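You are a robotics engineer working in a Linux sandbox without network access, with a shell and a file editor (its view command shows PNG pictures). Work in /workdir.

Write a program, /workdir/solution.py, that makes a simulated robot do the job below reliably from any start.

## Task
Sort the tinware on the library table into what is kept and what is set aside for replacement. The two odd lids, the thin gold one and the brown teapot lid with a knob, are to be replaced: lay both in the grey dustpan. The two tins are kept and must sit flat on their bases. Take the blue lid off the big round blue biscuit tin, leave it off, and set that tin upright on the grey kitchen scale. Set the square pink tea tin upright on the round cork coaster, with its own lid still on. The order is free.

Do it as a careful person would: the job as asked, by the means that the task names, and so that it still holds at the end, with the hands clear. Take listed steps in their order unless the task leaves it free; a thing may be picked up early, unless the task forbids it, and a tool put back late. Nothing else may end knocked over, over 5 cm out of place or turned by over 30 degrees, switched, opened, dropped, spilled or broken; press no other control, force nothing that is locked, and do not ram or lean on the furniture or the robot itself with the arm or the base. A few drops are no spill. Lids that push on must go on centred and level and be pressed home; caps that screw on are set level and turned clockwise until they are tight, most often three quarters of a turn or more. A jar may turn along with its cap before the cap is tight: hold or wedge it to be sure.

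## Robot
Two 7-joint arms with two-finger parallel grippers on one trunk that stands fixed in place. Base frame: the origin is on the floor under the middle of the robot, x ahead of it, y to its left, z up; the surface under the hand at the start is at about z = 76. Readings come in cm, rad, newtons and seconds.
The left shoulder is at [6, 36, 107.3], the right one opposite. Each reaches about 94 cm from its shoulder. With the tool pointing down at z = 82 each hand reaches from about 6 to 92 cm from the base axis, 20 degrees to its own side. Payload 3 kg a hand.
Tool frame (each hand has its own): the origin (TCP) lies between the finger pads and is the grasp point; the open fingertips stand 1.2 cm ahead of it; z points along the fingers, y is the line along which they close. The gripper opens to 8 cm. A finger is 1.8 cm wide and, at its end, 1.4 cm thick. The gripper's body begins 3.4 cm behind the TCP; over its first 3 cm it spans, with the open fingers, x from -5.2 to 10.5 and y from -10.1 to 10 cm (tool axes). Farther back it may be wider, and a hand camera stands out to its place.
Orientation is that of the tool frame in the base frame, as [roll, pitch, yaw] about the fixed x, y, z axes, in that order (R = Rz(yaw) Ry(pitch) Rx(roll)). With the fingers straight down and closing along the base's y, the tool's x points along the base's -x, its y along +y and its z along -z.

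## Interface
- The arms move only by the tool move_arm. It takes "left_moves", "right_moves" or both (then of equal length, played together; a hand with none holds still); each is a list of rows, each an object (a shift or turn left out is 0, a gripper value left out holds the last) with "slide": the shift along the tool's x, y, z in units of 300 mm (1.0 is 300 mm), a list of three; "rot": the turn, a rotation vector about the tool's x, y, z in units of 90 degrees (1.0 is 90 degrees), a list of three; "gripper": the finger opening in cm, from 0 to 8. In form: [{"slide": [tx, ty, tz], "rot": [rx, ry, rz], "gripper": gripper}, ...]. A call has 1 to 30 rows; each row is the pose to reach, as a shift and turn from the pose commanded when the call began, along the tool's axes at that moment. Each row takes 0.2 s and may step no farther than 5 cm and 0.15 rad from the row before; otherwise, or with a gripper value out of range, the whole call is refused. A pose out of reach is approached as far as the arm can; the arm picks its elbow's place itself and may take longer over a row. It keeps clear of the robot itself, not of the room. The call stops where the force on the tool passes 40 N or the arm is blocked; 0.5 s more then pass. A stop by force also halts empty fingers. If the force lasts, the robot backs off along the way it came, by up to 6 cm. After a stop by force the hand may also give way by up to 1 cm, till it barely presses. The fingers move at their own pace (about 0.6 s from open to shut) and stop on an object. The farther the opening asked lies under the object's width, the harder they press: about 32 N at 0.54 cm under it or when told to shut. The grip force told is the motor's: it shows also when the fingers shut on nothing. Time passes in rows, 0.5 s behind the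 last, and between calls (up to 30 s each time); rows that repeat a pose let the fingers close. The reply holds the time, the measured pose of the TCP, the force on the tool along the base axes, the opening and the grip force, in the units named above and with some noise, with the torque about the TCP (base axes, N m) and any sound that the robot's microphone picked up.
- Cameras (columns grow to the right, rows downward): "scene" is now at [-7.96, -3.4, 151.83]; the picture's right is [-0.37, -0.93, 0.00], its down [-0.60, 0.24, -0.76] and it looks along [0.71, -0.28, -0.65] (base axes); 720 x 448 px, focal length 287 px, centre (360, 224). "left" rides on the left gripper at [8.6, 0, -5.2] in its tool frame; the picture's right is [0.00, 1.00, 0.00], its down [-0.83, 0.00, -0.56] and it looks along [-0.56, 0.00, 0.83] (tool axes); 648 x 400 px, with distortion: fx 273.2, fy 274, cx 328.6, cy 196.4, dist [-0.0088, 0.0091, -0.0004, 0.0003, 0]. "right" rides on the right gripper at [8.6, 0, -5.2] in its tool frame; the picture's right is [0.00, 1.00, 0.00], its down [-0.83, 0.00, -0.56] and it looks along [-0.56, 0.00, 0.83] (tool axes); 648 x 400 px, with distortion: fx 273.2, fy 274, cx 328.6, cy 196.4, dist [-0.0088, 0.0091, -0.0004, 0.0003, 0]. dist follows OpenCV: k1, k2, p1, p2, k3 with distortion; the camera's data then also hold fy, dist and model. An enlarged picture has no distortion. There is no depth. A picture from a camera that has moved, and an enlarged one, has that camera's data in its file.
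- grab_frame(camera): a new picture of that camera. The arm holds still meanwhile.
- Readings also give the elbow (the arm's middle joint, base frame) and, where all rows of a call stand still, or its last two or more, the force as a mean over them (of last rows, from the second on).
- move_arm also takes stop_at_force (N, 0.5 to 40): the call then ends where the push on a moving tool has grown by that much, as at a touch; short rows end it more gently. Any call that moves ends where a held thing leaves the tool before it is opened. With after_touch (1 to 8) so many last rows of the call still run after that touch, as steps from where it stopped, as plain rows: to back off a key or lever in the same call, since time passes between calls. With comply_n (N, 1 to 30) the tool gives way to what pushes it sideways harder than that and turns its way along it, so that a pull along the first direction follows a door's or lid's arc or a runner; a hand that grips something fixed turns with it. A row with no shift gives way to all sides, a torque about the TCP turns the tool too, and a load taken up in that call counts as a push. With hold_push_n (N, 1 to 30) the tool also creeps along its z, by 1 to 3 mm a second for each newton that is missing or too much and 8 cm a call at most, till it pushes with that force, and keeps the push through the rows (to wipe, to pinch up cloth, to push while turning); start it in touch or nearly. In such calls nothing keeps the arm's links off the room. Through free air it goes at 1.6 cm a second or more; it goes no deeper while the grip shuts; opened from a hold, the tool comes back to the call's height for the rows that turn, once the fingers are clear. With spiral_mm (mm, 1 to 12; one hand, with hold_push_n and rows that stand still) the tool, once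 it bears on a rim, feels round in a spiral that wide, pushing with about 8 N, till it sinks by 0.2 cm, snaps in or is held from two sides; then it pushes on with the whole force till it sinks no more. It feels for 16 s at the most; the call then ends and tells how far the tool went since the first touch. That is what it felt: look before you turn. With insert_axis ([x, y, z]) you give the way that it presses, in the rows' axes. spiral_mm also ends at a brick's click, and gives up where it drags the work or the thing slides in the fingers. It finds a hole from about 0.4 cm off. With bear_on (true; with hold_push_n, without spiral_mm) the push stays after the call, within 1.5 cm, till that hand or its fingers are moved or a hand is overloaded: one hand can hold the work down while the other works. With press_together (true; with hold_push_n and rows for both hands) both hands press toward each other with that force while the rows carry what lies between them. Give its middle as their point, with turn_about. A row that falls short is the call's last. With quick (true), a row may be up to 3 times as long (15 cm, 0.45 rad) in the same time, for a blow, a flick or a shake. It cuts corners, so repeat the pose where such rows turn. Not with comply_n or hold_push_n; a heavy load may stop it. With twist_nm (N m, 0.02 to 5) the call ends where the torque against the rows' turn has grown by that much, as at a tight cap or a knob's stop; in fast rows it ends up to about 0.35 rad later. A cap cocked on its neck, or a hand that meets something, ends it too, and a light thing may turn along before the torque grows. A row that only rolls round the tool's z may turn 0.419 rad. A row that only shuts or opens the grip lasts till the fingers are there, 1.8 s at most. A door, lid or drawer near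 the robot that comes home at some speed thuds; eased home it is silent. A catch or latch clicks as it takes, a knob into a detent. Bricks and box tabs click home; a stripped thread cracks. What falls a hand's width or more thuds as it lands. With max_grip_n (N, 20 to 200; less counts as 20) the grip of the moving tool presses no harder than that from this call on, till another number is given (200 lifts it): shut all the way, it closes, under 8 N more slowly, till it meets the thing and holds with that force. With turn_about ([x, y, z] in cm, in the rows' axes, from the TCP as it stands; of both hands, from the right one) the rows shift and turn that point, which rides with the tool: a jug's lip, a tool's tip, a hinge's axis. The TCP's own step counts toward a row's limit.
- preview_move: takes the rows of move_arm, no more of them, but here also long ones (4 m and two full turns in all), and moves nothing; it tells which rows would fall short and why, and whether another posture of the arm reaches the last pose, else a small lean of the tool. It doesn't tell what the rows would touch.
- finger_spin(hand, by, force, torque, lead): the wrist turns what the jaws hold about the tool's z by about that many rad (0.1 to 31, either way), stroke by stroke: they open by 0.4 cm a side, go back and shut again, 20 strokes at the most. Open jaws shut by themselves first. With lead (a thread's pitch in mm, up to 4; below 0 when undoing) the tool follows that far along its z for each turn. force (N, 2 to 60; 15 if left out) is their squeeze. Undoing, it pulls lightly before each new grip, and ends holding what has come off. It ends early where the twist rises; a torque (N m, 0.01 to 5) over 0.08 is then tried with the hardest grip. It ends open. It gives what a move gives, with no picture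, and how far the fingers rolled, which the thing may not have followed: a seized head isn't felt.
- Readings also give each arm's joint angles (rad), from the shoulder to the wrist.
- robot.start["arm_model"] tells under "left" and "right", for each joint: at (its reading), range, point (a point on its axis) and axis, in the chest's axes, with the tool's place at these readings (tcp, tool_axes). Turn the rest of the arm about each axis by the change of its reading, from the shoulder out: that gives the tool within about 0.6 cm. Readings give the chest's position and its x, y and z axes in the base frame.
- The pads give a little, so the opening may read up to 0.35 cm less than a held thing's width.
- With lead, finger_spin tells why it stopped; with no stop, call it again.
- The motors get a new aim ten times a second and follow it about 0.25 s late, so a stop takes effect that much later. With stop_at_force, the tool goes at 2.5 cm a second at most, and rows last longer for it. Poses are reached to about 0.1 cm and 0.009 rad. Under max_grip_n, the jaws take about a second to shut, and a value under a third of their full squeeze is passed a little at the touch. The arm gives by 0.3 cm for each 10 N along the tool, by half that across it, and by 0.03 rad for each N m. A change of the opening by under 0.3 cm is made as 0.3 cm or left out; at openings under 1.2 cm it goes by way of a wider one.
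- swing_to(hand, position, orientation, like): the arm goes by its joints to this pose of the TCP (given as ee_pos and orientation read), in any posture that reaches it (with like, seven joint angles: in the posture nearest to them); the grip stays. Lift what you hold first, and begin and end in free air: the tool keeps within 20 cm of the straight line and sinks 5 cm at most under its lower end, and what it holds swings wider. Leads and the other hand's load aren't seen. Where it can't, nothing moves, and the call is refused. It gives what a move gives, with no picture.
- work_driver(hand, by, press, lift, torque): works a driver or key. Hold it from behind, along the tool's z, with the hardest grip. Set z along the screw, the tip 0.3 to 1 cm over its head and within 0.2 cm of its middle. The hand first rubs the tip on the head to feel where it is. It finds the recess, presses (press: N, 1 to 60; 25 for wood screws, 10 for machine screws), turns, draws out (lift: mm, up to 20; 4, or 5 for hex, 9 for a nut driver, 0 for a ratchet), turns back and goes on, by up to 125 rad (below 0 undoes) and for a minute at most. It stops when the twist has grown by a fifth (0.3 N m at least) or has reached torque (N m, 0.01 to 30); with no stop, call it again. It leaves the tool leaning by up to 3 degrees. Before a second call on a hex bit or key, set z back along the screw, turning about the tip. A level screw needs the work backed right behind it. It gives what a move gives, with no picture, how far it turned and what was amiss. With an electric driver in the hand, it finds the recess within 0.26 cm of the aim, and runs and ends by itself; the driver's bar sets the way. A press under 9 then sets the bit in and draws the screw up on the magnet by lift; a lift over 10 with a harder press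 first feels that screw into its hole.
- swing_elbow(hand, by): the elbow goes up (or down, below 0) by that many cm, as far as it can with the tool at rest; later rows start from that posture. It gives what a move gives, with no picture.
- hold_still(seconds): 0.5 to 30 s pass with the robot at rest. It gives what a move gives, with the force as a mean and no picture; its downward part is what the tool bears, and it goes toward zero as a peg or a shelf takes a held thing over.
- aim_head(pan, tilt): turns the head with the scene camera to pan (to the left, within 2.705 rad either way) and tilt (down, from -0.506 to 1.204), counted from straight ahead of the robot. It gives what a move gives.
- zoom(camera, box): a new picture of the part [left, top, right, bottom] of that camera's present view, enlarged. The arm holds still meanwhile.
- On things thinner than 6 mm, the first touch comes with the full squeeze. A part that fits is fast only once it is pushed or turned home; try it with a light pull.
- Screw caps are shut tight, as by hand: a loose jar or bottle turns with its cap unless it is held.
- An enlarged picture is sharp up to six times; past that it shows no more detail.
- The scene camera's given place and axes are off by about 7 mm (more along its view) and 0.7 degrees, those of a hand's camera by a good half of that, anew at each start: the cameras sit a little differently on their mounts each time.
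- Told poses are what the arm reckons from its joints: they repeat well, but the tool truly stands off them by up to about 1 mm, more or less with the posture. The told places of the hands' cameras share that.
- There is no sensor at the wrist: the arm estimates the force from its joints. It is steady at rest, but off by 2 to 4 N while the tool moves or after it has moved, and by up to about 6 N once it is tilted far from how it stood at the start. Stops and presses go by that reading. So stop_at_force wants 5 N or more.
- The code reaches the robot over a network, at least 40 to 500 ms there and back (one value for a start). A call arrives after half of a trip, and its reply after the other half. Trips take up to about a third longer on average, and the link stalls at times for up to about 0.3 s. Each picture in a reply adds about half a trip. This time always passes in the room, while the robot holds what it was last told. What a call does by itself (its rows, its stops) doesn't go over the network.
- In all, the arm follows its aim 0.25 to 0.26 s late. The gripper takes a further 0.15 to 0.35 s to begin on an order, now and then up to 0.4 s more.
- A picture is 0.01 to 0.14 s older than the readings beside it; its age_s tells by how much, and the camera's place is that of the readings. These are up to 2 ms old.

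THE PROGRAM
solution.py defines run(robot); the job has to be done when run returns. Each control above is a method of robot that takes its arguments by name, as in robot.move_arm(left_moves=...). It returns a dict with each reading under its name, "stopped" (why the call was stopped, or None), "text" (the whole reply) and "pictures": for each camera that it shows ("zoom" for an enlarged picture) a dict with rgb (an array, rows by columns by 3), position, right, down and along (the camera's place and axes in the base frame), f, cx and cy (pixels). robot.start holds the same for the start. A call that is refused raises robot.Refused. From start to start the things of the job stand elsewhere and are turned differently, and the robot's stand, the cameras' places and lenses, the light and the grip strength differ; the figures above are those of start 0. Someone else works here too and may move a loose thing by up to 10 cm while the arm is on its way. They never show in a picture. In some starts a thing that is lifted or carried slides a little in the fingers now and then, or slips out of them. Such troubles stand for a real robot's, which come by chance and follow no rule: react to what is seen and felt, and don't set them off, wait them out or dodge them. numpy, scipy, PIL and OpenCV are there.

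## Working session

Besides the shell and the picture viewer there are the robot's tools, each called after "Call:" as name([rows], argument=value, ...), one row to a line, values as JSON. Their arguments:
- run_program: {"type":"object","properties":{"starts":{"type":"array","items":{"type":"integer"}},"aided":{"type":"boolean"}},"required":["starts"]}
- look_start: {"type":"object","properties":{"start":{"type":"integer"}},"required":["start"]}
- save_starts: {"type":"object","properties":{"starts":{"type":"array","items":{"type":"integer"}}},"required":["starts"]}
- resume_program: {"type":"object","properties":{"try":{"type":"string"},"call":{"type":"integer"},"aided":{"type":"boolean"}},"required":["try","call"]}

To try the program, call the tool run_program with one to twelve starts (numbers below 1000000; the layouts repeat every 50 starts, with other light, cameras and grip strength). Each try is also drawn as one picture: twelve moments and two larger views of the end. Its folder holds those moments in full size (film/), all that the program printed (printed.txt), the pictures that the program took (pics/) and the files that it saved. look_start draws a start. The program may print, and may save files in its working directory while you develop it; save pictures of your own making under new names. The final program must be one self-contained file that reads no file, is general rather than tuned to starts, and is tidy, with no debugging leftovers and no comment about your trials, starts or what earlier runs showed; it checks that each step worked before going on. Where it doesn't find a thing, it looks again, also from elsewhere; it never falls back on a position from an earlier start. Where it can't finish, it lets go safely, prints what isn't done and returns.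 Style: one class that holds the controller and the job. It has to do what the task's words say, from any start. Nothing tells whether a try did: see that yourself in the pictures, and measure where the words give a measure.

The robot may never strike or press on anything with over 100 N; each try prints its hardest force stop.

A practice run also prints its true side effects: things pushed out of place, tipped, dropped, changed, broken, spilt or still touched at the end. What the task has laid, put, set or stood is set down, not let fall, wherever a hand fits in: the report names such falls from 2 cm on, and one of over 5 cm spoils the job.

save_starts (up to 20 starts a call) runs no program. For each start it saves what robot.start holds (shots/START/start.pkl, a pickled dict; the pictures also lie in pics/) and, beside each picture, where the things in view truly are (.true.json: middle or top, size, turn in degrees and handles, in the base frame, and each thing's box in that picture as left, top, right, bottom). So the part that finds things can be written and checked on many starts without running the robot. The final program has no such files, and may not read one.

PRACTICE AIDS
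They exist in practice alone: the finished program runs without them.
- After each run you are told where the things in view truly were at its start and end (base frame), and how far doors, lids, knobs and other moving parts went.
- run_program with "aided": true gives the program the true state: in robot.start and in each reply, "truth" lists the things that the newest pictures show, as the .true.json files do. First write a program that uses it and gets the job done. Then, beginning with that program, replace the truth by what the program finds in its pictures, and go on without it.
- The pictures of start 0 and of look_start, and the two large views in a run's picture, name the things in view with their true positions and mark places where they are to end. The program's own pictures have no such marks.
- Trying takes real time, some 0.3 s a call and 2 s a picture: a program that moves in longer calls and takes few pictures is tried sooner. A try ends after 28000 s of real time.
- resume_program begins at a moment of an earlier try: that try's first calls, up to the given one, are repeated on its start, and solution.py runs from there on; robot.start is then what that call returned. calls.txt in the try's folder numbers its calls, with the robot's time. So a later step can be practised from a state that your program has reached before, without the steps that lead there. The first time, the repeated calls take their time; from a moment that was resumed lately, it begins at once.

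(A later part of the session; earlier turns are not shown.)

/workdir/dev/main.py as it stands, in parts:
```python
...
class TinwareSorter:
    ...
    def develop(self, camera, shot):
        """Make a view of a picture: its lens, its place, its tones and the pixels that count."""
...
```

```bash
cd /workdir && wc -l dev/main.py dev/tail.py && sed -n 1,420p dev/main.py
```

```text
  811 dev/main.py
   70 dev/tail.py
  881 total
"""Sort the tinware: the odd lids into the dustpan, the tins onto the scale and the coaster.

Lengths are in cm and angles in rad.  A hand's pose is (x, y, z, yaw, tilt), with the fingers
straight down at tilt 0.  A thing's pose is (x, y, z of its foot, yaw, lean about x, lean about y).
"""
import itertools

import cv2
import numpy as np
from scipy import ndimage
from scipy.optimize import least_squares
from scipy.spatial.transform import Rotation

POT, GOLD, COVER = "teapot lid", "gold lid", "blue lid"
TIN, TEA = "biscuit tin", "tea tin"
PAN, SCALE, COASTER = "dustpan", "scale", "coaster"

# What is moved, in the order of work, and what it is put on.
JOB = {POT: PAN, GOLD: PAN, COVER: None, TIN: SCALE, TEA: COASTER}
TRIES = 6

TABLE = 76.0
CRUISE = 102.0
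HANDS = {"left": 1, "right": -1}
CAMERAS = ("scene", "left", "right")
UP = np.array([0.0, 0.0, 1.0, 0.0, 0.0])
GRID = np.stack(np.meshgrid(np.arange(10.0, 111), np.arange(-75.0, 76), indexing="ij"), -1)

# A tone is (greyness, pinkness, brightness) in log colour, counted from the table's wood.
TONE_AXES = np.float32([[-0.65, 0.76, 0], [-0.11, -1.41, 1], [0.76, 0.65, 0]])
COLOURS = {
    "wood": ((-0.4, -0.1, -3.0), (0.45, 0.1, 0.5)),
    "brown": ((-0.3, -0.08, -1.3), (0.4, 0.1, 0.0)),
    "gold": ((-0.1, -0.5, -1.0), (0.55, -0.13, 1.5)),
    "blue": ((0.95, -0.1, -2.0), (1.8, 0.4, 1.0)),
    "pink": ((0.1, 0.35, -1.5), (0.9, 0.9, 1.5)),
    "cork": ((0.08, -0.14, 0.2), (0.45, -0.01, 1.2)),
    "grey": ((0.58, -0.08, -0.05), (0.9, 0.09, 0.9)),
    "black": ((0.45, -0.12, -3.0), (1.1, 0.15, -0.05)),
}

# The level outlines of each thing: half length, half width, corner radius, middle, colour within.
OUTLINES = {
    TEA: [(3.75, 3.75, 1.5, (0, 0, 11.55), "pink"), (3.6, 3.6, 1.4, (0, 0, 0), None)],
    TIN: [(9.68, 9.68, 9.68, (0, 0, 8.45), None), (9.6, 9.6, 9.6, (0, 0, 0), None)],
    COVER: [(10, 10, 10, (0, 0, 1.35), "blue"), (1, 1, 1, (0, 0, 3.0), None)],
    PAN: [(7.7, 11.7, 0.1, (1, 0, 0.3), "grey"), (2.2, 11.7, 0.1, (10.9, 0, 0.25), "black"),
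          (6.2, 1.15, 1.1, (-13.8, 0, 5.8), "grey")],
    SCALE: [(10.9, 8.45, 1.8, (-1.8, 0, 1.75), "grey"), (1.2, 3, 0.1, (-10.3, 0, 1.8), None),
            (0.9, 0.9, 0.9, (-10.3, -5.5, 1.9), None)],
    GOLD: [(4.35, 4.35, 4.35, (0, 0, 0.85), "gold")],
    POT: [(4.3, 4.3, 4.3, (0, 0, 0.9), "brown")],
    COASTER: [(5, 5, 5, (0, 0, 0.55), "cork")],
}
# Radius and height of the things that count as round obstacles.
SIZES = {POT: (4.3, 4.0), GOLD: (4.4, 1.2), COVER: (10.1, 1.8), TIN: (9.8, 8.5), TEA: (5.2, 11.6),
         COASTER: (5.0, 0.6)}
# The turn after which a thing that is not round looks the same again.
PERIODS = {TEA: np.pi / 2, PAN: 2 * np.pi, SCALE: 2 * np.pi}
# What a thing can rest on: the base, the half size of its top and the height that it gives.
BASES = {POT: [(PAN, 11, 0.35)], GOLD: [(PAN, 11, 0.35), (COVER, 9, 1.45)], COVER: [(TIN, 4, 7.1)],
         TIN: [(SCALE, 8, 1.8)], TEA: [(COASTER, 4, 0.6)]}
HIDDEN_BY = {POT: (TEA, TIN), COVER: (GOLD, TEA), TIN: (TEA,), PAN: (GOLD, POT, TEA),
             SCALE: (TIN, TEA, PAN), COASTER: (TEA, TIN)}

# Each grasp: distance from the thing's axis, height over its foot, opening on the way in,
# the widths that tell of a good hold, and the clearance with which the thing is carried.
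GRASPS = {
    POT: dict(radius=0.0, height=3.6, opening=5.0, widths=(1.4, 2.3), clearance=1.2),
    GOLD: dict(radius=4.35, height=1.4, opening=2.4, widths=(-0.1, 0.7), clearance=1.2),
    COVER: dict(radius=0.0, height=3.2, opening=5.0, widths=(1.5, 2.4), clearance=2.0),
    TIN: dict(radius=9.65, height=6.2, opening=3.2, widths=(0.12, 1.2), clearance=3.0),
    TEA: dict(radius=0.0, height=8.7, opening=8.0, widths=(6.9, 7.7), clearance=1.2),
}
# The tea tin's lid is wider than the jaws open, so they slide in under it from this far aside.
SLIDE = 6.4
# Points on the underside of the gripper's body and of its camera, in the tool frame.
GRIPPER_BODY = ([(x, y, -3.4) for x in range(-4, 5, 2) for y in range(-10, 11, 2)]
                + [(x, y, -3.4) for x in (6.5, 8.5, 10.5) for y in (-2, 0, 2)])


class TinwareSorter:
    """The controller of the arms and cameras, and the job that is done with them."""

    def __init__(self, robot):
        self.robot = robot
        self.reading = robot.start
        self.aim = {hand: np.zeros(5) for hand in HANDS}
        self.aim = {hand: self.sensed(hand) for hand in HANDS}
        self.mounts = {camera: np.zeros(6) for camera in CAMERAS}
        self.wood = {}
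        self.at = {}
        self.missing = set()
        self.set_down = set()
        self.clutter = np.full(GRID.shape[:2], TABLE)
        self.random = np.random.default_rng(0)

    # ------------------------------------------------------------------ geometry

    @staticmethod
    def way(angle):
        return np.stack([np.cos(angle), np.sin(angle)], -1)

    @staticmethod
    def wrap(angle, period=2 * np.pi):
        return (angle + period / 2) % period - period / 2

    @staticmethod
    def tool_axes(pose):
        return Rotation.from_euler("ZY", pose[3:]).as_matrix() * [-1, 1, -1]

    @staticmethod
    def thing_axes(pose):
        lean = Rotation.from_rotvec(pose[..., [4, 5, 5]] * [1, 1, 0])
        return (lean * Rotation.from_rotvec(pose[..., 3:4] * [0, 0, 1])).as_matrix()

    def turned(self, vector, yaw):
        return np.r_[vector[0] * self.way(yaw) + vector[1] * self.way(yaw + np.pi / 2), vector[2]]

    def local(self, name, xy):
        """Places on the table, along and across the named thing from its middle."""
        pose = self.at[name]
        return (xy - pose[:2]) @ self.way(pose[3]), (xy - pose[:2]) @ self.way(pose[3] + np.pi / 2)

    def apart(self, one, other):
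        if one not in self.at or other not in self.at:
            return np.inf
        return np.linalg.norm(self.at[one][:2] - self.at[other][:2])

    def rest_height(self, name, xy):
        height = np.full(xy.shape[:-1], TABLE)
        for base, half, rise in BASES.get(name, ()):
            if base in self.at:
                on = np.abs(self.local(base, xy)).max(0) < half
                height = np.where(on, self.at[base][2] + rise, height)
        return height

    def ring(self, outline):
        """Evenly spread points of an outline, about its middle, and their outward normals."""
        length, width, corner = outline[:3]
        out = self.way(np.arange(0.5, 129) * np.pi / 64)
        line = np.sign(out) * [length - corner, width - corner] + corner * out
        run = np.r_[0, np.cumsum(np.linalg.norm(np.diff(line, axis=0), axis=1))]
        marks = np.linspace(0, run[-1], 4 * int(1.7 * run[-1] ** 0.5), endpoint=False) + 0.3
        before, after = (np.c_[np.interp(at, run, line[:, 0]), np.interp(at, run, line[:, 1]), 0 * at]
                         for at in (marks - 0.05, marks + 0.05))
        return (before + after) / 2, np.cross(after - before, [0, 0, 10])

    def solid(self, name, margin):
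        """Points whose hull holds the named thing."""
        rings = [(self.ring(outline), outline[3]) for outline in OUTLINES[name]]
        top = np.vstack([points + margin * out + middle for (points, out), middle in rings])
        if name == PAN:
            top = np.vstack([top[top[:, 0] > -8]] + [[x, y * (11.7 + margin), 6.2]
                                                     for x in (-8 - margin, -3) for y in (-1, 1)])
        points = np.vstack([top + [0, 0, margin], top * [1, 1, 0]])
        return self.at[name][:3] + points @ self.thing_axes(self.at[name]).T

    # ------------------------------------------------------------------ arms

    def sensed(self, hand):
        axes = Rotation.from_euler("xyz", self.reading[hand + "_orientation"]).as_matrix()
        yaw = self.aim[hand][3] + self.wrap(np.arctan2(-axes[0, 1], axes[1, 1]) - self.aim[hand][3])
        tilt = np.arctan2(-axes[:2, 2] @ self.way(yaw), -axes[2, 2])
        return np.r_[self.reading[hand + "_ee_pos"], yaw, tilt]

    def row(self, hand, pose):
        axes = self.tool_axes(self.aim[hand])
        turn = Rotation.from_matrix(axes.T @ self.tool_axes(pose)).as_rotvec()
        return {"slide": ((pose[:3] - self.aim[hand][:3]) @ axes / 30).tolist(),
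                "rot": (turn / (np.pi / 2)).tolist()}

    def move(self, hand, *path, pace=4.0, sink=4.0, guard=None):
        """Go straight from pose to pose, `pace` cm a row; tell whether the last was reached."""
        steps = [self.aim[hand]]
        for pose in path:
            leg = pose - steps[-1]
            rows = max(np.linalg.norm(leg[:3]) / pace, -leg[2] / sink, np.linalg.norm(leg[3:]) / 0.13)
            steps.extend(np.linspace(steps[-1], pose, int(rows) + 2)[1:])
        limit = {"stop_at_force": guard} if guard else {}
        for first in range(1, len(steps), 30):
            part = steps[first:first + 30]
            rows = [self.row(hand, pose) for pose in part]
            self.reading = self.robot.move_arm(**{hand + "_moves": rows}, **limit)
            self.aim[hand] = part[-1].copy()
            miss = self.sensed(hand) - part[-1]
            if self.reading["stopped"] or np.linalg.norm(miss[:3]) > 0.6 or np.abs(miss[3:]).max() > 0.04:
                self.aim[hand] += miss
                return False
            self.aim[hand] += 0.1 * miss
        return True

    def touch(self, hand, height, spread):
        """Feel down for something expected near `height`; tell how far above that it was met."""
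        def down_to(z):
            return np.r_[self.aim[hand][:2], min(z, self.aim[hand][2]), self.aim[hand][3:]]

        if self.move(hand, down_to(height + spread), pace=0.3, guard=6):
            self.move(hand, down_to(height - spread), pace=0.1, guard=5)
        if self.aim[hand][2] > height + spread / 2:
            self.move(hand, down_to(height - spread), pace=0.1, guard=6)
        return self.aim[hand][2] - height

    def grip(self, hand, opening):
        self.reading = self.robot.move_arm(**{hand + "_moves": [{"gripper": opening}] * 2})

    def stretch(self, hand, pose):
        """How far the wrist is from the shoulder, and how far the hand is twisted on the arm."""
        fingers = self.tool_axes(pose)[:, 2]
        flange = pose[:3] - [6, 36 * HANDS[hand], 107.3] - 20.7 * fingers
        out = flange - fingers * (flange @ fingers)
        return (np.linalg.norm(flange - 8.8 * out / np.linalg.norm(out)),
                abs(pose[3] - np.arctan2(flange[1], flange[0])))

    def strain(self, hand, pose):
        """A cost that grows towards the limits of the arm, and steeply beyond them."""
        reach, twist = self.stretch(hand, pose)
        return (0.3 * max(0, reach - 65, 28 - reach) + 30 * max(0, reach - 70.8, 23.5 - reach)
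                + 0.3 * twist + 100 * max(0, twist - 1.9))

    def within_reach(self, hand, pose):
        """The pose, shifted towards the shoulder or away from it till the arm has room."""
        pose = np.array(pose, float)
        out = pose[:2] - [6, 36 * HANDS[hand]]
        for _ in range(80):
            reach = self.stretch(hand, pose)[0]
            if 24 < reach < 70.3:
                break
            pose[:2] += (0.25 if reach < 40 else -0.25) * out / np.linalg.norm(out)
        return pose

    def travel(self, hand, pose):
        """Go to a pose in free air by way of a height that clears everything on the table."""
        here, pose = self.aim[hand], np.array(pose, float)
        corners = [here, here + max(0, CRUISE - here[2]) * UP, pose + max(0, CRUISE - pose[2]) * UP, pose]
        path = [self.within_reach(hand, step) for start, end in zip(corners, corners[1:])
                for step in np.linspace(start, end, int(np.linalg.norm(end - start) / 7.5) + 2)[1:]]
        return self.move(hand, *path, sink=3.0)

    def park(self, hand):
        """Put the hand aside, out of the head's view and of the other arm's way."""
        pose = np.array([38.0, 62.0 * HANDS[hand], 110.0, 0.3 * HANDS[hand], 0.0])
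        if np.linalg.norm(self.aim[hand] - pose) < 1 or self.travel(hand, pose):
            return
        here = self.aim[hand]
        ahead = self.within_reach(hand, here + np.r_[6, 0, max(2, 94 - here[2]), 0, 0])
        if not (self.move(hand, ahead, pace=1, guard=10) and self.travel(hand, pose)):
            orientation = Rotation.from_matrix(self.tool_axes(pose)).as_euler("xyz")
            self.reading = self.robot.swing_to(hand=hand, position=pose[:3].tolist(),
                                               orientation=orientation.tolist())
            self.aim[hand] = pose
            self.aim[hand] = self.sensed(hand)

    # ------------------------------------------------------------------ cameras

    def develop(self, camera, shot):
        """Make a view of a picture: its lens, its place, its tones and the pixels that count."""
        lens = np.array([[shot["f"], 0, shot["cx"] - 0.5], [0, shot.get("fy", shot["f"]), shot["cy"] - 0.5],
                         [0, 0, 1]])
        rgb = np.asarray(shot["rgb"], np.float32)
        if shot.get("dist") is not None:
            rgb = cv2.undistort(rgb, lens, np.array(shot["dist"], float))
        clear = np.pad(np.ones(np.subtract(rgb.shape[:2], 6), np.uint8), 3)
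        view = {"camera": camera, "lens": lens, "clear": clear, "edges": {},
                "eye": np.array(shot["position"], float),
                "axes": np.array([shot["right"], shot["down"], shot["along"]], float)}
        if camera in HANDS:
            pose, half = self.sensed(camera), self.reading[camera + "_width"] / 2
            for side in (-1, 1):
                finger = [(x, side * (half + y), z) for x in (-1.2, 1.2)
                          for y, z in ((-0.25, 1.5), (1.7, 1.5), (-0.25, -1.2), (1, -3.4), (4, -3.4))]
                self.paint(view, clear, pose[:3] + finger @ self.tool_axes(pose).T, 0)
        colour = np.log(rgb + 4)
        if camera not in self.wood:
            table, seen = self.sample(view, colour, self.raised(GRID[20:75, 35:125], TABLE))
            self.wood[camera] = np.median(table[seen & (table[..., 0] - table[..., 2] > 0.5)], 0)
        view["tone"] = cv2.GaussianBlur((colour - self.wood[camera]) @ TONE_AXES, (0, 0), 1.0)
        return view

    def hand_view(self, hand):
        self.reading = self.robot.grab_frame(camera=hand)
        return self.develop(hand, self.reading["pictures"][hand])

    def head_views(self):
        """Two enlarged views that cover the left and the right part of the table."""
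        views = []
        for side in (1, -1):
            corners = [(x, side * y, z) for x, z in ((18, TABLE), (102, TABLE + 12)) for y in (-10, 62)]
            pixels = np.clip(self.project(self.overview, np.array(corners, float)), 0,
                             self.overview["clear"].shape[::-1])
            box = [int(edge) for edge in (*pixels.min(0), *pixels.max(0))]
            views.append(self.develop("scene", self.robot.zoom(camera="scene", box=box)["pictures"]["zoom"]))
        return views

    @staticmethod
    def raised(xy, height):
        return np.concatenate([xy, np.full_like(xy[..., :1], height)], -1)

    def placed(self, view):
        """The camera's true place and axes: the told ones, corrected for its mount."""
        mount = self.mounts[view["camera"]]
        turn = cv2.Rodrigues(np.radians(mount[3:]))[0]
        return view["eye"] + mount[:3] @ view["axes"], turn @ view["axes"]

    def project(self, view, points):
        eye, axes = self.placed(view)
        rays = (points - eye) @ (view["lens"] @ axes).T
        return np.clip(rays[..., :2] / np.maximum(rays[..., 2:], 1e-3), -9999, 9999).astype(np.float32)

    def sample(self, view, image, points):
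        """The image's values at a two-dimensional array of points, and whether each is in sight."""
        pixels = self.project(view, points)
        return (cv2.remap(image, pixels, None, cv2.INTER_LINEAR),
                cv2.remap(view["clear"], pixels, None, cv2.INTER_NEAREST) > 0)

    def paint(self, view, image, points, value):
        eye, axes = self.placed(view)
        points = points[(points - eye) @ axes[2] > 1]
        if len(points) > 2:
            cv2.fillConvexPoly(image, cv2.convexHull(self.project(view, points).astype(np.int32)), value)

    def calibrate(self):
        """Find how the cameras sit on their mounts, from the wood's grain seen from many sides."""
        self.robot.aim_head(pan=0.0, tilt=0.82)
        views = []
        for hand in HANDS:
            self.park(hand)
        for hand, side in HANDS.items():
            for height, yaw, tilt in ((112, 0.0, 0.3), (104, -1.2, 0.0), (104, 1.2, 0.0)):
                self.travel(hand, [48, 6 * side, height, yaw - 0.6 * side, tilt])
                views.append(self.hand_view(hand))
            self.park(hand)
        self.overview = self.develop("scene", self.robot.grab_frame(camera="scene")["pictures"]["scene"])
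        views += self.head_views()
        for _ in range(2):
            self.fit_mounts(self.grain_matches(views))

    def grain_matches(self, views):
        """For each pair of views, the rays of both towards the same patches of grain."""
        half, wide = 18, 48
        ground = self.raised(np.stack(np.meshgrid(np.arange(20, 95, 0.15), np.arange(-50, 50, 0.15),
                                                  indexing="ij"), -1), TABLE)
        maps = []
        for view in views:
            tone, seen = self.sample(view, view["tone"], ground)
            seen &= cv2.inRange(tone, *COLOURS["wood"]) > 0
            grain = tone[..., 2] - cv2.GaussianBlur(tone[..., 2], (0, 0), 5)
            grain /= np.sqrt(cv2.GaussianBlur(grain * grain, (0, 0), 10) + 1e-4)
            maps.append((view, grain * seen, cv2.blur(np.float32(seen), (2 * half, 2 * half)) > 0.97))
        matches = []
        for (one, grain, bare), (other, other_grain, other_bare) in itertools.combinations(maps, 2):
            found = []
            for i, j in np.argwhere((bare & other_bare)[wide:-wide:24, wide:-wide:24]) * 24 + wide:
                likeness = cv2.matchTemplate(other_grain[i - wide:i + wide, j - wide:j + wide],
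                                             grain[i - half:i + half, j - half:j + half], cv2.TM_CCOEFF_NORMED)
                _, best, _, (dj, di) = cv2.minMaxLoc(likeness)
                if best > 0.6:
                    found.append((ground[i, j], ground[i + di + half - wide, j + dj + half - wide]))
            if found:
                matches.append([(view, (points - self.placed(view)[0]) @ self.placed(view)[1].T)
                                for view, points in zip((one, other), np.swapaxes(found, 0, 1))])
        return matches

    def fit_mounts(self, matches):
        def landing(view, rays):
            eye, axes = self.placed(view)
            rays = rays @ axes
            return eye[:2] + rays[:, :2] * (TABLE - eye[2]) / rays[:, 2:]

        def gaps(mounts):
            self.mounts = dict(zip(CAMERAS, mounts.reshape(3, 6)))
            return np.concatenate([0.2 * mounts] + [(landing(*one) - landing(*other)).ravel()
                                                    for one, other in matches])

        mounts = np.concatenate([self.mounts[camera] for camera in CAMERAS])
        for loss, scale in (("soft_l1", 0.3), ("cauchy", 0.1)):
            mounts = least_squares(gaps, mounts, loss=loss, f_scale=scale, max_nfev=15).x
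        self.mounts = dict(zip(CAMERAS, mounts.reshape(3, 6)))

    # ------------------------------------------------------------------ finding things

    def prepared(self, name, view):
        """The view with the thing's colours marked and with what may hide it left out."""
        clear = view["clear"].copy()
        for other in HIDDEN_BY.get(name, ()):
            if other in self.at and other not in self.missing:
                self.paint(view, clear, self.solid(other, 0.4), 0)
        marks = {colour: cv2.inRange(view["tone"], *COLOURS[colour]) / np.float32(255)
                 for *_, colour in OUTLINES[name] if colour}
        return dict(view, clear=clear, **marks)

    @staticmethod
    def edges(view, blur):
        """The direction, as a doubled angle, and the strength of the edges round each pixel."""
        level = int(np.clip(2 * np.log2(blur), 0, 6))
        if level not in view["edges"]:
            blur = 2 ** (level / 2)
            tone = view["tone"] * np.float32([1.5, 1.5, 1])
            gx, gy = cv2.Sobel(tone, -1, 1, 0, scale=1 / 8), cv2.Sobel(tone, -1, 0, 1, scale=1 / 8)
            energy = np.dstack([part.sum(-1) for part in (gx * gx - gy * gy, 2 * gx * gy, gx * gx + gy * gy)])
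            energy = blur * cv2.GaussianBlur(energy, (0, 0), blur)
            view["edges"][level] = energy / (np.sqrt(energy[..., 2:]) + 1e-6)
        return view["edges"][level]

    def match(self, name, views, poses, slack, faint=0.012):
        """For each pose: how well edges follow the outlines, and how well the colours agree."""
        axes = self.thing_axes(poses).transpose(0, 2, 1)
        fit = count = agree = probes = 0
        for outline in OUTLINES[name]:
            points, out = self.ring(outline)
            middle = poses[:, None, :3] + [outline[3]] @ axes
            points, out, along = middle + points @ axes, out @ axes, np.cross([0, 0, 0.05], out) @ axes
            edge = sights = due = 0
            for view in views:
                back = self.placed(view)[0] - points
                facing = ((back * out).sum(-1) > 3) | (outline[3][2] > 0)
                blur = slack * view["lens"][0, 0] / np.linalg.norm(back.mean((0, 1)))
                field, seen = self.sample(view, self.edges(view, blur), points)
                u, v = np.moveaxis(self.project(view, points + along) - self.project(view, points), -1, 0)
                aligned = (field[..., 0] * (v * v - u * u) - field[..., 1] * 2 * u * v) / (u * u + v * v + 1e-9)
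```

```bash
cd /workdir && sed -n 420,900p dev/main.py
```

```text
                aligned = (field[..., 0] * (v * v - u * u) - field[..., 1] * 2 * u * v) / (u * u + v * v + 1e-9)
                edge += (seen & facing) * aligned / (field[..., 2] + faint)
                sights += seen & facing
                due |= facing
                for share in (0.5, 0.88) if outline[4] else ():
                    marks, seen = self.sample(view, view[outline[4]], middle + share * (points[:, ::2] - middle))
                    agree += (marks * seen).sum(1)
                    probes += seen.sum(1)
            fit += (due * np.where(sights, edge / np.maximum(sights, 1), 0.15)).sum(1)
            count += due.sum(1)
        return fit / count, np.minimum((agree + 2.1) / (probes + 3) / 0.7, 1)

    def score(self, name, views, poses, slack=0.15):
        edges, colours = self.match(name, views, np.atleast_2d(poses), slack)
        return edges * colours

    def polish(self, name, views, pose, step, free=False):
        """Lay the outlines onto the edges near a pose; if `free`, in height and lean as well."""
        size = OUTLINES[name][0][1]
        spread = 0.7 * np.array([1, 1, free, (name in PERIODS) / size, free / size, free / size])
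        while step > 0.03:
            poses = pose + step * spread * self.random.standard_normal((200, 6))
            fit = self.match(name, views, poses, 0.4 * step, 0.012 if step > 0.25 else 0.08)[0]
            pose = poses[np.argsort(-fit)[:12]].mean(0)
            step *= 0.8
        return pose

    def scan(self, name, views, middle, span):
        """The likeliest poses of a thing that rests within `span` of a place on the table."""
        length, width, _, centre, colour = OUTLINES[name][0]
        step = 1.6 if name in (PAN, SCALE) else 1.0 if name in (TIN, COVER) else 0.7
        line = np.arange(-span, span + step / 2, step)
        xy = np.stack(np.meshgrid(line, line), -1).reshape(-1, 2) + middle
        xy = xy[(xy[:, 0] > 18) & (xy[:, 0] < 102) & (np.abs(xy[:, 1]) < 62)]
        poses = np.c_[xy, self.rest_height(name, xy), np.zeros((len(xy), 3))]
        if name in PERIODS:
            probes = self.raised(0.7 * min(length, width) * self.way(np.arange(12) * np.pi / 6), centre[2])
            share = np.max([np.prod(self.sample(view, view[colour], poses[:, None, :3] + probes), 0).mean(1)
                            for view in views], 0)
            turns = np.outer(np.arange(0, PERIODS[name], np.pi / 18), np.eye(6)[3])
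            poses = (poses[np.argsort(-share)[:500], None] + turns).reshape(-1, 6)
        scores = np.concatenate([self.score(name, views, poses[first:first + 3000], 0.6 * step)
                                 for first in range(0, len(poses), 3000)])
        likeliest = []
        for _ in range(3):
            pose = poses[scores.argmax()]
            likeliest.append(self.polish(name, views, pose, step))
            near = np.linalg.norm(poses[:, :2] - pose[:2], axis=1) < 2.5
            scores[near & (np.cos(poses[:, 3] - pose[3]) > 0)] = -1
        return likeliest

    def find(self, name, views, middle, span):
        """Look for a thing and note its pose; a fainter match will do where it is expected."""
        views = [self.prepared(name, view) for view in views]
        poses = self.scan(name, views, middle, span)
        known = self.at.get(name)
        if known is not None:
            poses.append(self.polish(name, views, known, 0.5))
        scores = [self.score(name, views, pose)[0] for pose in poses]
        stayed = known is not None and scores[-1] > 0.3 and np.linalg.norm(poses[-1][:2] - known[:2]) < 1.5
        best = -1 if stayed and scores[-1] > max(scores) - 0.1 else np.argmax(scores)
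        if scores[best] > (0.6 if name == SCALE else 0.5):
            self.at[name] = poses[best]
        elif not stayed:
            return False
        self.missing.discard(name)
        return True

    def search(self, name):
        """Look with a hand's camera where the thing was last, and then all over the table."""
        spots = [np.array([x, y]) for x in (66.0, 40.0) for y in (0.0, -32.0, 32.0)]
        for spot in ([self.at[name][:2]] if name in self.at else []) + spots:
            hand = "left" if spot[1] > -5 else "right"
            out = spot - [6, 36 * HANDS[hand]]
            yaw = np.arctan2(out[1], out[0])
            self.travel(hand, np.r_[spot - 4 * self.way(yaw), CRUISE + 3, yaw, 0])
            view = self.hand_view(hand)
            self.park(hand)
            if self.find(name, [view], spot, 24):
                return

    def survey(self):
        """Find every thing anew, and map whatever else stands on the table."""
        for hand in HANDS:
            self.park(hand)
        views = self.head_views()
        lost = set(self.missing)
        for name in OUTLINES:
            if not self.find(name, views, (60, 0), 62):
                self.missing.add(name)
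        for name in OUTLINES:
            if name in self.missing - lost and not self.covered(name):
                self.search(name)
        self.missing -= {name for name in self.missing if self.covered(name)}
        self.map_clutter(views)

    def covered(self, name):
        """Whether the thing is a base that lies hidden under what was set on it."""
        return any(JOB[load] == name and load in self.set_down and self.apart(load, name) < 3
                   for load in (TIN, TEA))

    # ------------------------------------------------------------------ planning

    def map_clutter(self, views):
        """Over each place, the height up to which no view shows bare wood or a known thing."""
        masks = []
        for view in views:
            bare = cv2.medianBlur(cv2.inRange(view["tone"], *COLOURS["wood"]), 5)
            for name in set(self.at) - self.missing:
                self.paint(view, bare, self.solid(name, 1.0), 255)
            _, labels, stats, _ = cv2.connectedComponentsWithStats(bare)
            masks.append(np.uint8((bare > 0) & (stats[labels, cv2.CC_STAT_AREA] > 2500)))
        self.clutter = np.full(GRID.shape[:2], TABLE)
        filled = True
        for height in range(26):
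            sights = [self.sample(view, mask, self.raised(GRID, TABLE + height))
                      for view, mask in zip(views, masks)]
            filled &= ~np.any([seen & (bare > 0) for bare, seen in sights], 0)
            self.clutter += filled

    def relief(self, without):
        """The height of whatever stands at each place, but for the named thing."""
        heights = self.clutter.copy()
        for name in set(self.at) - self.missing - {without}:
            along, across = self.local(name, GRID)
            across, radius = np.abs(across), np.hypot(along, across)
            if name == PAN:
                wall = np.where((along < -6.5) | (across > 10.8), np.interp(along, [-3, 13.5], [6.4, 0.8]), 0.4)
                top = np.maximum(wall * ((along > -9) & (along < 13.5) & (across < 12.5)),
                                 6.8 * ((along > -21) & (along < -8) & (across < 1.8)))
            elif name == SCALE:
                top = 2.0 * ((np.abs(along + 1.8) < 11.5) & (across < 9))
            else:
                top = SIZES[name][1] * (radius <= SIZES[name][0])
            if name == COVER:
                top[radius < 1.3] = 3.4
            heights = np.where(top > 0, np.maximum(heights, self.at[name][2] + top), heights)
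        return heights

    @staticmethod
    def widened(heights, radius):
        line = np.arange(-int(radius), int(radius) + 1)
        return cv2.dilate(heights, np.uint8(np.hypot(*np.meshgrid(line, line)) <= radius))

    @staticmethod
    def under(heights, points):
        return ndimage.map_coordinates(heights, (points[:, :2] - GRID[0, 0]).T, order=0, mode="nearest")

    def headroom(self, heights, pose, opening):
        tips = [(x, side * (opening / 2 + 1.4), 0.3) for x in (-0.9, 0.9) for side in (-1, 1)]
        points = pose[:3] + (GRIPPER_BODY + tips) @ self.tool_axes(pose).T
        return (points[:, 2] - self.under(heights, points)).min()

    def holding(self, plan, foot, yaw):
        """The hand's pose when it holds a thing whose foot is at the given place."""
        return np.r_[foot[:3] + self.turned(plan["offset"], yaw), yaw, plan["tilt"]]

    def aside(self, pose, side):
        return pose + np.r_[side * SLIDE * self.way(pose[3]), 0, 0, 0]

    def goals(self, name):
        """The places where the thing's foot may be set down, the best first."""
        if name == COVER:
            room = ndimage.distance_transform_edt(self.relief(COVER) <= TABLE)
            wish = self.at[TIN][:2] + [-6, 24]
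            cost = np.linalg.norm(GRID - wish, axis=-1) + 10 * np.maximum(0, 13 - room)
            cost += 100 * (np.linalg.norm(GRID - self.at[TIN][:2], axis=-1) < 22)
            return [np.r_[GRID[np.unravel_index(cost.argmin(), cost.shape)], TABLE]]
        # The tin keeps clear of the tare button, and the lids lie side by side.
        places = {TEA: [(0, 0, 0.6)], TIN: [(0.3, 0.5, 1.8), (-1.0, 1.7, 1.8)]}.get(
            name, [(0.5, 5, 0.35), (0.5, -5, 0.35), (3.5, 6.5, 0.35), (3.5, -6.5, 0.35)])
        base = self.at[JOB[name]]
        goals = [base[:3] + self.turned(place, base[3]) for place in places]
        other = {POT: GOLD, GOLD: POT}.get(name)
        if other in self.at:
            gaps = [min(9.3, np.linalg.norm(goal[:2] - self.at[other][:2])) for goal in goals]
            goals = [goal for goal, gap in zip(goals, gaps) if gap == max(gaps)]
        return goals

    def plans(self, name):
        """Ways to take the thing and to set it down, each with its cost, the cheapest first."""
        grasp, thing, heights = GRASPS[name], self.at[name], self.relief(name)
        maps = ((self.widened(heights, 1), 20), (self.widened(heights, 3), 0.5))

        def cost(hand, pose):
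            crowding = sum(weight * max(0, 0.3 - self.headroom(wide, pose, grasp["opening"]))
                           for wide, weight in maps)
            return crowding + max(self.strain(hand, pose), self.strain(hand, pose + 4 * UP))

        def access(hand, pose):
            sides = (-1, 1) if name == TEA else (0,)
            return min((cost(hand, pose) + cost(hand, self.aside(pose, side)) + side / 4, side) for side in sides)

        ends = np.arange(-12, 12) * np.pi / 12
        starts = self.wrap(thing[3], np.pi / 2) + np.arange(-2, 3) * np.pi / 2 if name == TEA else ends
        sides = (-1, 1) if grasp["radius"] else (0,)
        plans = []
        for hand, side, tilt in itertools.product(HANDS, sides, (0, -0.4, 0.4) if name == POT else (0,)):
            plan = {"hand": hand, "tilt": tilt,
                    "offset": np.array([0, side * grasp["radius"], grasp["height"] + abs(tilt) / 2])}
            poses = [self.holding(plan, thing, yaw) for yaw in starts]
            takes = np.array([access(hand, pose) for pose in poses])
            if name == GOLD and self.apart(GOLD, COVER) < 10:
                # A finger that came down on the overhanging side would tip the lid.
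                takes[:, 0] += [10 * max(0, np.linalg.norm(pose[:2] - self.at[COVER][:2]) - 8.8) for pose in poses]
            for rank, goal in enumerate(self.goals(name)):
                leaves = np.array([access(hand, self.holding(plan, goal, yaw)) for yaw in ends])
                total = takes[:, :1] + leaves[:, 0] + 0.8 * np.abs(starts[:, None] - ends)
                i, j = np.unravel_index(total.argmin(), total.shape)
                plans.append(dict(plan, cost=total[i, j] + 8 * abs(tilt) + rank, goal=goal, start=starts[i],
                                  end=ends[j], entry=takes[i, 1], exit=leaves[j, 1]))
        return sorted(plans, key=lambda plan: plan["cost"])

    def choose(self, name):
        """The cheapest plan that the arm can follow, or None."""
        for plan in self.plans(name)[:8]:
            hand = plan["hand"]
            take, leave = self.holding(plan, self.at[name], plan["start"]), self.holding(plan, plan["goal"], plan["end"])
            entry, exit_ = self.aside(take, plan["entry"]), self.aside(leave, plan["exit"])
            above = [self.within_reach(hand, np.r_[pose[:2], CRUISE, pose[3:]])
                     for pose in ((self.aim[hand] + entry) / 2, entry, (take + leave) / 2, exit_)]
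            path = [*above[:2], entry, take, above[2] - 12 * UP, leave, exit_, above[3]]
            preview = self.robot.preview_move(**{hand + "_moves": [self.row(hand, pose) for pose in path]})
            if "short" not in preview["text"]:
                return plan
        return None

    def route(self, name, plan):
        """Poses that carry the thing to its goal as low as the things on the way allow."""
        hand, heights, clearance = plan["hand"], self.relief(name), GRASPS[name]["clearance"]
        floor, walls = self.widened(heights, SIZES[name][0] + 1.2), self.widened(heights, 1.5)
        here = self.aim[hand]
        start = here[:3] - self.turned(plan["offset"], here[3])
        line = (plan["goal"] - start)[:2]
        length = np.linalg.norm(line)
        routes = []
        for bend in (0, -6, 6, -12, 12, -20, 20):
            share = np.linspace(0, 1, int((length + 2 * abs(bend)) / 2) + 3)
            xy = start[:2] + np.outer(share, line)
            xy += np.outer(bend * np.sin(np.pi * share), [-line[1], line[0]]) / max(length, 1)
            feet = np.c_[xy, self.under(floor, xy) + clearance]
            feet[[0, -1], 2] = start[2], plan["goal"][2] + clearance
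            poses = np.array([self.holding(plan, foot, here[3] + part * (plan["end"] - here[3]))
                              for foot, part in zip(feet, share)])
            poses[1:-1, 2] += [max(0, 1 - self.headroom(walls, pose, 0)) for pose in poses[1:-1]]
            gaps = np.abs(np.subtract.outer(*[np.arange(len(share))] * 2))
            poses[:, 2] = (poses[:, 2] - 2.0 * np.maximum(0, gaps - 1)).max(1)
            cost = (poses[:, 2] - plan["offset"][2] - TABLE + 1).sum() + 50 * np.maximum(0, 28 - xy[:, 0]).sum()
            routes.append((cost + sum(max(0, self.strain(hand, pose) - 3) for pose in poses), poses))
        return min(routes, key=lambda route: route[0])[1]

    # ------------------------------------------------------------------ handling

    def approach(self, name, plan):
        """Come down on the thing, looking twice; tell whether the fingers are round it."""
        hand, planned = plan["hand"], self.at[name].copy()

        def grasp_pose():
            thing = self.at[name]
            yaw = plan["start"] + (self.wrap(thing[3] - plan["start"], np.pi / 2) if name == TEA else 0)
            lean = (self.thing_axes(thing * [1, 1, 1, 0, 1, 1]) - np.eye(3)) @ self.turned(plan["offset"], yaw)
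            return self.holding(plan, thing[:3] + lean, yaw)

        self.grip(hand, GRASPS[name]["opening"])
        if not self.travel(hand, grasp_pose() + 14 * UP):
            return False
        views = [self.prepared(name, self.hand_view(hand))]
        if not self.find(name, views, planned[:2], 12) or np.linalg.norm(self.at[name][:2] - planned[:2]) > 1.5:
            return False
        if not self.move(hand, self.aside(grasp_pose(), plan["entry"]) + 6 * UP, pace=2):
            return False
        views.append(self.prepared(name, self.hand_view(hand)))
        level = self.polish(name, views, self.at[name], 0.4)
        leaning = self.polish(name, views, level, 0.8, free=True)
        askew = abs(leaning[2] - level[2]) > 0.9 or np.hypot(*leaning[4:]) > 0.15
        better = self.score(name, views, leaning)[0] > self.score(name, views, level)[0] + 0.1
        self.at[name] = leaning if askew and better else level
        if min(self.score(name, [view], self.at[name])[0] for view in views) < 0.28:
            return False
        pose = grasp_pose()
        entry = self.aside(pose, plan["entry"])
        if not self.move(hand, np.r_[entry[:2], self.aim[hand][2], entry[3:]], pace=1):
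            return False
        if name in (GOLD, COVER):
            # These are shallow to take, so the fingertips feel for their tops.
            return abs(self.touch(hand, pose[2], 0.9)) < 0.8 and self.move(hand, self.aim[hand] + 0.12 * UP)
        return self.move(hand, entry, pose, pace=0.4, guard=7)

    def in_hand(self, name, plan):
        """Tell whether the thing is held, and note in the plan how it hangs in the fingers."""
        hand = plan["hand"]
        least, most = GRASPS[name]["widths"]
        if not least < self.reading[hand + "_width"] < most:
            return False
        here = self.sensed(hand)
        self.at[name] = np.r_[here[:3] - self.turned(plan["offset"], here[3]), here[3], 0, 0]
        if name not in (GOLD, TIN):
            return True
        views = [self.prepared(name, self.hand_view(hand))]
        pose = self.polish(name, views, self.at[name], 0.7, free=name == GOLD)
        if self.score(name, views, pose)[0] < 0.25:
            return name == TIN
        plan["offset"][:2] = self.turned(here[:3] - pose[:3], -here[3])[:2]
        return True

    def carry(self, name, plan):
        """Bring the held thing over its goal; tell whether it got there."""
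        hand = plan["hand"]
        poses = self.route(name, plan)
        for leg in np.array_split(poses, len(poses) // 8 + 1):
            # A tin that sags in the pinch spreads the fingers, and needs more height.
            sag = max(0, 11 * (self.reading[hand + "_width"] - 0.35)) if name == TIN else 0
            if not self.move(hand, *(leg + sag * UP), pace=1.6 if name == TIN else 3.0, sink=1.0):
                return False
        return True

    def lower(self, name, plan):
        """Bring the held thing down onto its goal; tell whether it rests there."""
        hand = plan["hand"]
        pose = self.holding(plan, plan["goal"], plan["end"])
        self.move(hand, np.r_[pose[:2], self.aim[hand][2], pose[3:]], pace=0.5, guard=8)
        return np.linalg.norm(self.aim[hand][:2] - pose[:2]) < 1.5 and self.touch(hand, pose[2], 1.3) < 1.5

    def let_go(self, name, hand, side):
        """Open the fingers and take the hand clear."""
        self.grip(hand, GRASPS[name]["opening"])
        if name == TEA:
            self.move(hand, self.aside(self.aim[hand], side), pace=0.6)
        self.move(hand, self.aim[hand] + 4.5 * UP, pace=1)

    def transfer(self, name):
        """One try at taking a thing to its place; however it goes, the hand ends empty and clear."""
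        plan = self.choose(name)
        if plan is None:
            return
        hand = plan["hand"]
        if not self.approach(name, plan):
            if name == TEA and self.aim[hand][2] < self.at[TEA][2] + 12:
                self.move(hand, self.aside(self.aim[hand], plan["entry"]), pace=0.6, guard=10)
            return
        self.set_down.discard(name)
        self.grip(hand, 0)
        least, most = GRASPS[name]["widths"]
        if not least < self.reading[hand + "_width"] < most:
            return self.let_go(name, hand, plan["entry"])
        lift = 3.0 if name == COVER else GRASPS[name]["clearance"]
        arrived = (self.move(hand, self.aim[hand] + lift * UP, pace=0.4) and self.in_hand(name, plan)
                   and self.carry(name, plan) and self.in_hand(name, plan) and self.lower(name, plan))
        if arrived:
            self.set_down.add(name)
            self.at[name] = np.r_[plan["goal"], plan["end"], 0, 0]
        elif self.in_hand(name, plan) or name == TEA:
            self.touch(hand, self.rest_height(name, self.at[name][:2]) + plan["offset"][2], 1.3)
        self.let_go(name, hand, plan["exit"])

    # ------------------------------------------------------------------ the job

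    def in_place(self, name):
        if name in self.missing or JOB[name] in self.missing:
            return False
        if name == COVER:
            return self.apart(COVER, TIN) > 19
        along, across = self.local(JOB[name], self.at[name][:2])
        if JOB[name] == PAN:
            return -4 < along < 5.5 and abs(across) < 8
        return np.hypot(along, across) < (1.3 if name == TEA else 3.0)

    def ready(self, name):
        """Whether all that the step needs is found, and nothing lies on the thing."""
        if self.missing & {name, JOB[name] or TIN}:
            return False
        load = {COVER: GOLD, TIN: COVER}.get(name)
        return load not in self.at or self.apart(load, name) > 10

    def run(self):
        tries = dict.fromkeys(JOB, 0)
        self.calibrate()
        while True:
            self.survey()
            steps = [name for name in JOB if tries[name] < TRIES and self.ready(name)
                     and not (name in self.set_down and self.in_place(name))]
            if not steps:
                break
            tries[steps[0]] += 1
            self.transfer(steps[0])
        undone = [f"the {name} is not " + (f"in its place on the {base}" if base else "off its tin")
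                  for name, base in JOB.items() if not self.in_place(name)]
        print("Not done: " + "; ".join(undone) if undone else "The tinware is sorted.")


def run(robot):
    TinwareSorter(robot).run()
```

```bash
cd /workdir && cat dev/tail.py dev/mk.sh; ls runs | tail -20
```

```text
# ---- development tail: logging only
import json as _json, time as _time, traceback as _tb
_KEY={'wax tin lid':GOLD,'teapot lid':POT,'biscuit tin':TIN,'tea tin':TEA,'dustpan':PAN,'kitchen scale pan':SCALE,'coaster':COASTER}
def _log(*a):
    with open('log.txt','a') as f: print(*a,file=f)
def _r(x,n=2): return np.round(np.asarray(x,float),n).tolist()
class _Spy:
    def __init__(s,robot):
        s.r=robot; s.start=robot.start; s.Refused=robot.Refused; s.n=0; s.truth={}; s.pics={}; s.busy=None; s.tag=''; s.note(robot.start)
    def note(s,r):
        for t in r.get('truth',[]):
            n=t['name']
            if n=='dustpan' and 'top' not in t: continue
            k=(COVER if t['size'][0]>15 else 'tealid') if n=='lid' else _KEY.get(n)
            if not k: continue
            p=np.r_[t['top'][:2],TABLE] if 'top' in t else np.r_[t['centre'][:2],t['foot_top_z'][0]]
            p=np.r_[p,np.radians(t['yaw'])+(np.pi/2 if k==SCALE else 0),t.get('tilt',0)]
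            if k in s.truth and k not in(s.busy,'tealid') and np.linalg.norm(p[:3]-s.truth[k][:3])>0.6: _log('  !! moved',k,_r(s.truth[k]),_r(p),'call',s.n,s.tag)
            s.truth[k]=p
        if r.get('pictures') and s.n:
            s.pics[s.n]=dict(tag=s.tag,truth={k:v.tolist() for k,v in s.truth.items()},**{k:_r(r[k],4) for k in r if k.endswith(('_ee_pos','_orientation','_width'))}); _json.dump(s.pics,open('truth.json','w'))
    def __getattr__(s,what):
        def call(**kw):
            r=getattr(s.r,what)(**kw); s.n+=1; s.note(r); s.last=r
            if what=='preview_move' and 'short' in r['text']: _log('  preview',r['text'][:200])
            if what=='swing_to': _log('  SWING',kw['hand'],r['stopped'],'call',s.n)
            return r
        return call
class _Dev(TinwareSorter):
    def err(s,name,p=None):
        t=s.robot.truth.get(name); p=s.at.get(name) if p is None else p
        if t is None or p is None: return 'n/a'
        return _r(p[:3]-t[:3]),*(['yaw',round(np.degrees(s.wrap(p[3]-t[3],PERIODS[name])),1)] if name in PERIODS else []),*(['tilt',t[4]] if t[4] else [])
    def move(s,hand,*path,**kw):
        ok=super().move(hand,*path,**kw)
        if not ok and not(kw.get('guard') and kw.get('pace')==0.1 and 'as much as was asked' in (s.reading['stopped'] or '')):
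            _log('  STOP',hand,kw,'at',_r(s.aim[hand]),'to',_r(path[-1]),s.reading['stopped'] or s.reading['text'][:250].replace('\n',' '),'call',s.robot.n,s.robot.tag)
        return ok
    def touch(s,hand,h,sp):
        r=super().touch(hand,h,sp); _log('  touch %.2f'%r); return r
    def fit_mounts(s,m):
        super().fit_mounts(m); _log('mounts',sum(len(p[0][1]) for p in m),*[_r(v) for v in s.mounts.values()])
    def find(s,name,views,middle,span):
        ok=super().find(name,views,middle,span); t=s.robot.truth.get(name)
        sc=s.score(name,[s.prepared(name,v) for v in views],s.at[name])[0] if name in s.at else 0
        s.found.append('%s %.2f'%(name,sc))
        if not ok or (t is not None and np.linalg.norm(s.at[name][:2]-t[:2])>0.8): _log('  FIND',name,views[0]['camera'],ok,'%.2f'%sc,s.err(name),'call',s.robot.n,s.robot.tag)
        return ok
    def survey(s):
        s.robot.tag='survey'; s.found=[]; super().survey(); s.robot.busy=None; _log('survey t=%.0f call %d'%(s.reading['time'],s.robot.n),', '.join(s.found),s.missing or '')
        cv2.imwrite('relief_%03d.png'%s.robot.n,np.uint8(np.clip((s.relief(None)-TABLE)*12,0,255))[::-1,::-1])
    def choose(s,name):
        p=super().choose(name); _log('plan',name,p and {k:(v if k=='hand' else _r(v)) for k,v in p.items()}); return p
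    def approach(s,name,plan):
        s.robot.tag='approach '+name; ok=super().approach(name,plan); _log('  approach',ok,s.err(name),'call',s.robot.n); s.robot.busy=name; return ok
    def in_hand(s,name,plan):
        s.robot.tag='held '+name; ok=super().in_hand(name,plan); h=plan['hand']; here=s.sensed(h)
        _log('  in_hand',ok,'w',s.reading[h+'_width'],'f',s.reading[h+'_grip_force'],_r(plan['offset']),s.err(name,here[:3]-s.turned(plan['offset'],here[3])) if name in(GOLD,TIN) else '','call',s.robot.n); return ok
    def route(s,name,plan):
        P=super().route(name,plan); _log('  route',len(P),'top %.1f'%(P[:,2].max()-plan['offset'][2]-TABLE)); return P
    def run(s):
        super().run(); T=s.robot.truth
        if all(k in T for k in OUTLINES):
            s.at={k:v for k,v in T.items()}
            _log('END',*['%s %s z%.1f t%d'%(k,_r(s.local(b or TIN,T[k][:2]),1),T[k][2],T[k][4]) for k,b in JOB.items()],'tealid',_r(T['tealid'][:3]-T[TEA][:3]) if 'tealid' in T else '')
def run(robot):
    try: _Dev(_Spy(robot)).run()
    except Exception: _log(_tb.format_exc()); raise
cd /workdir && cat dev/main.py dev/tail.py > solution.py && python3 -m py_compile solution.py && echo built
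004_start3
005_start3
006_start12
009_start2
010_start0
010_start1
010_start2
010_start4
010_start5
010_start6
011_start10
011_start11
011_start13
011_start14
011_start15
011_start7
011_start8
011_start9
012_start13
012_start7
```

```bash
cd /workdir && python3 - <<'E'
p='dev/main.py'; s=open(p).read()
s=s.replace('''        self.reading = self.robot.grab_frame(camera=hand)
        return self.develop(hand, self.reading["pictures"][hand])
''','''        return self.develop(hand, self.robot.grab_frame(camera=hand)["pictures"][hand])
''')
s=s.replace('''        self.wood = {}
''','''        self.wood = {}
        self.overview = None
''')
open(p,'w').write(s)
E
sh dev/mk.sh
```

```text
built
```

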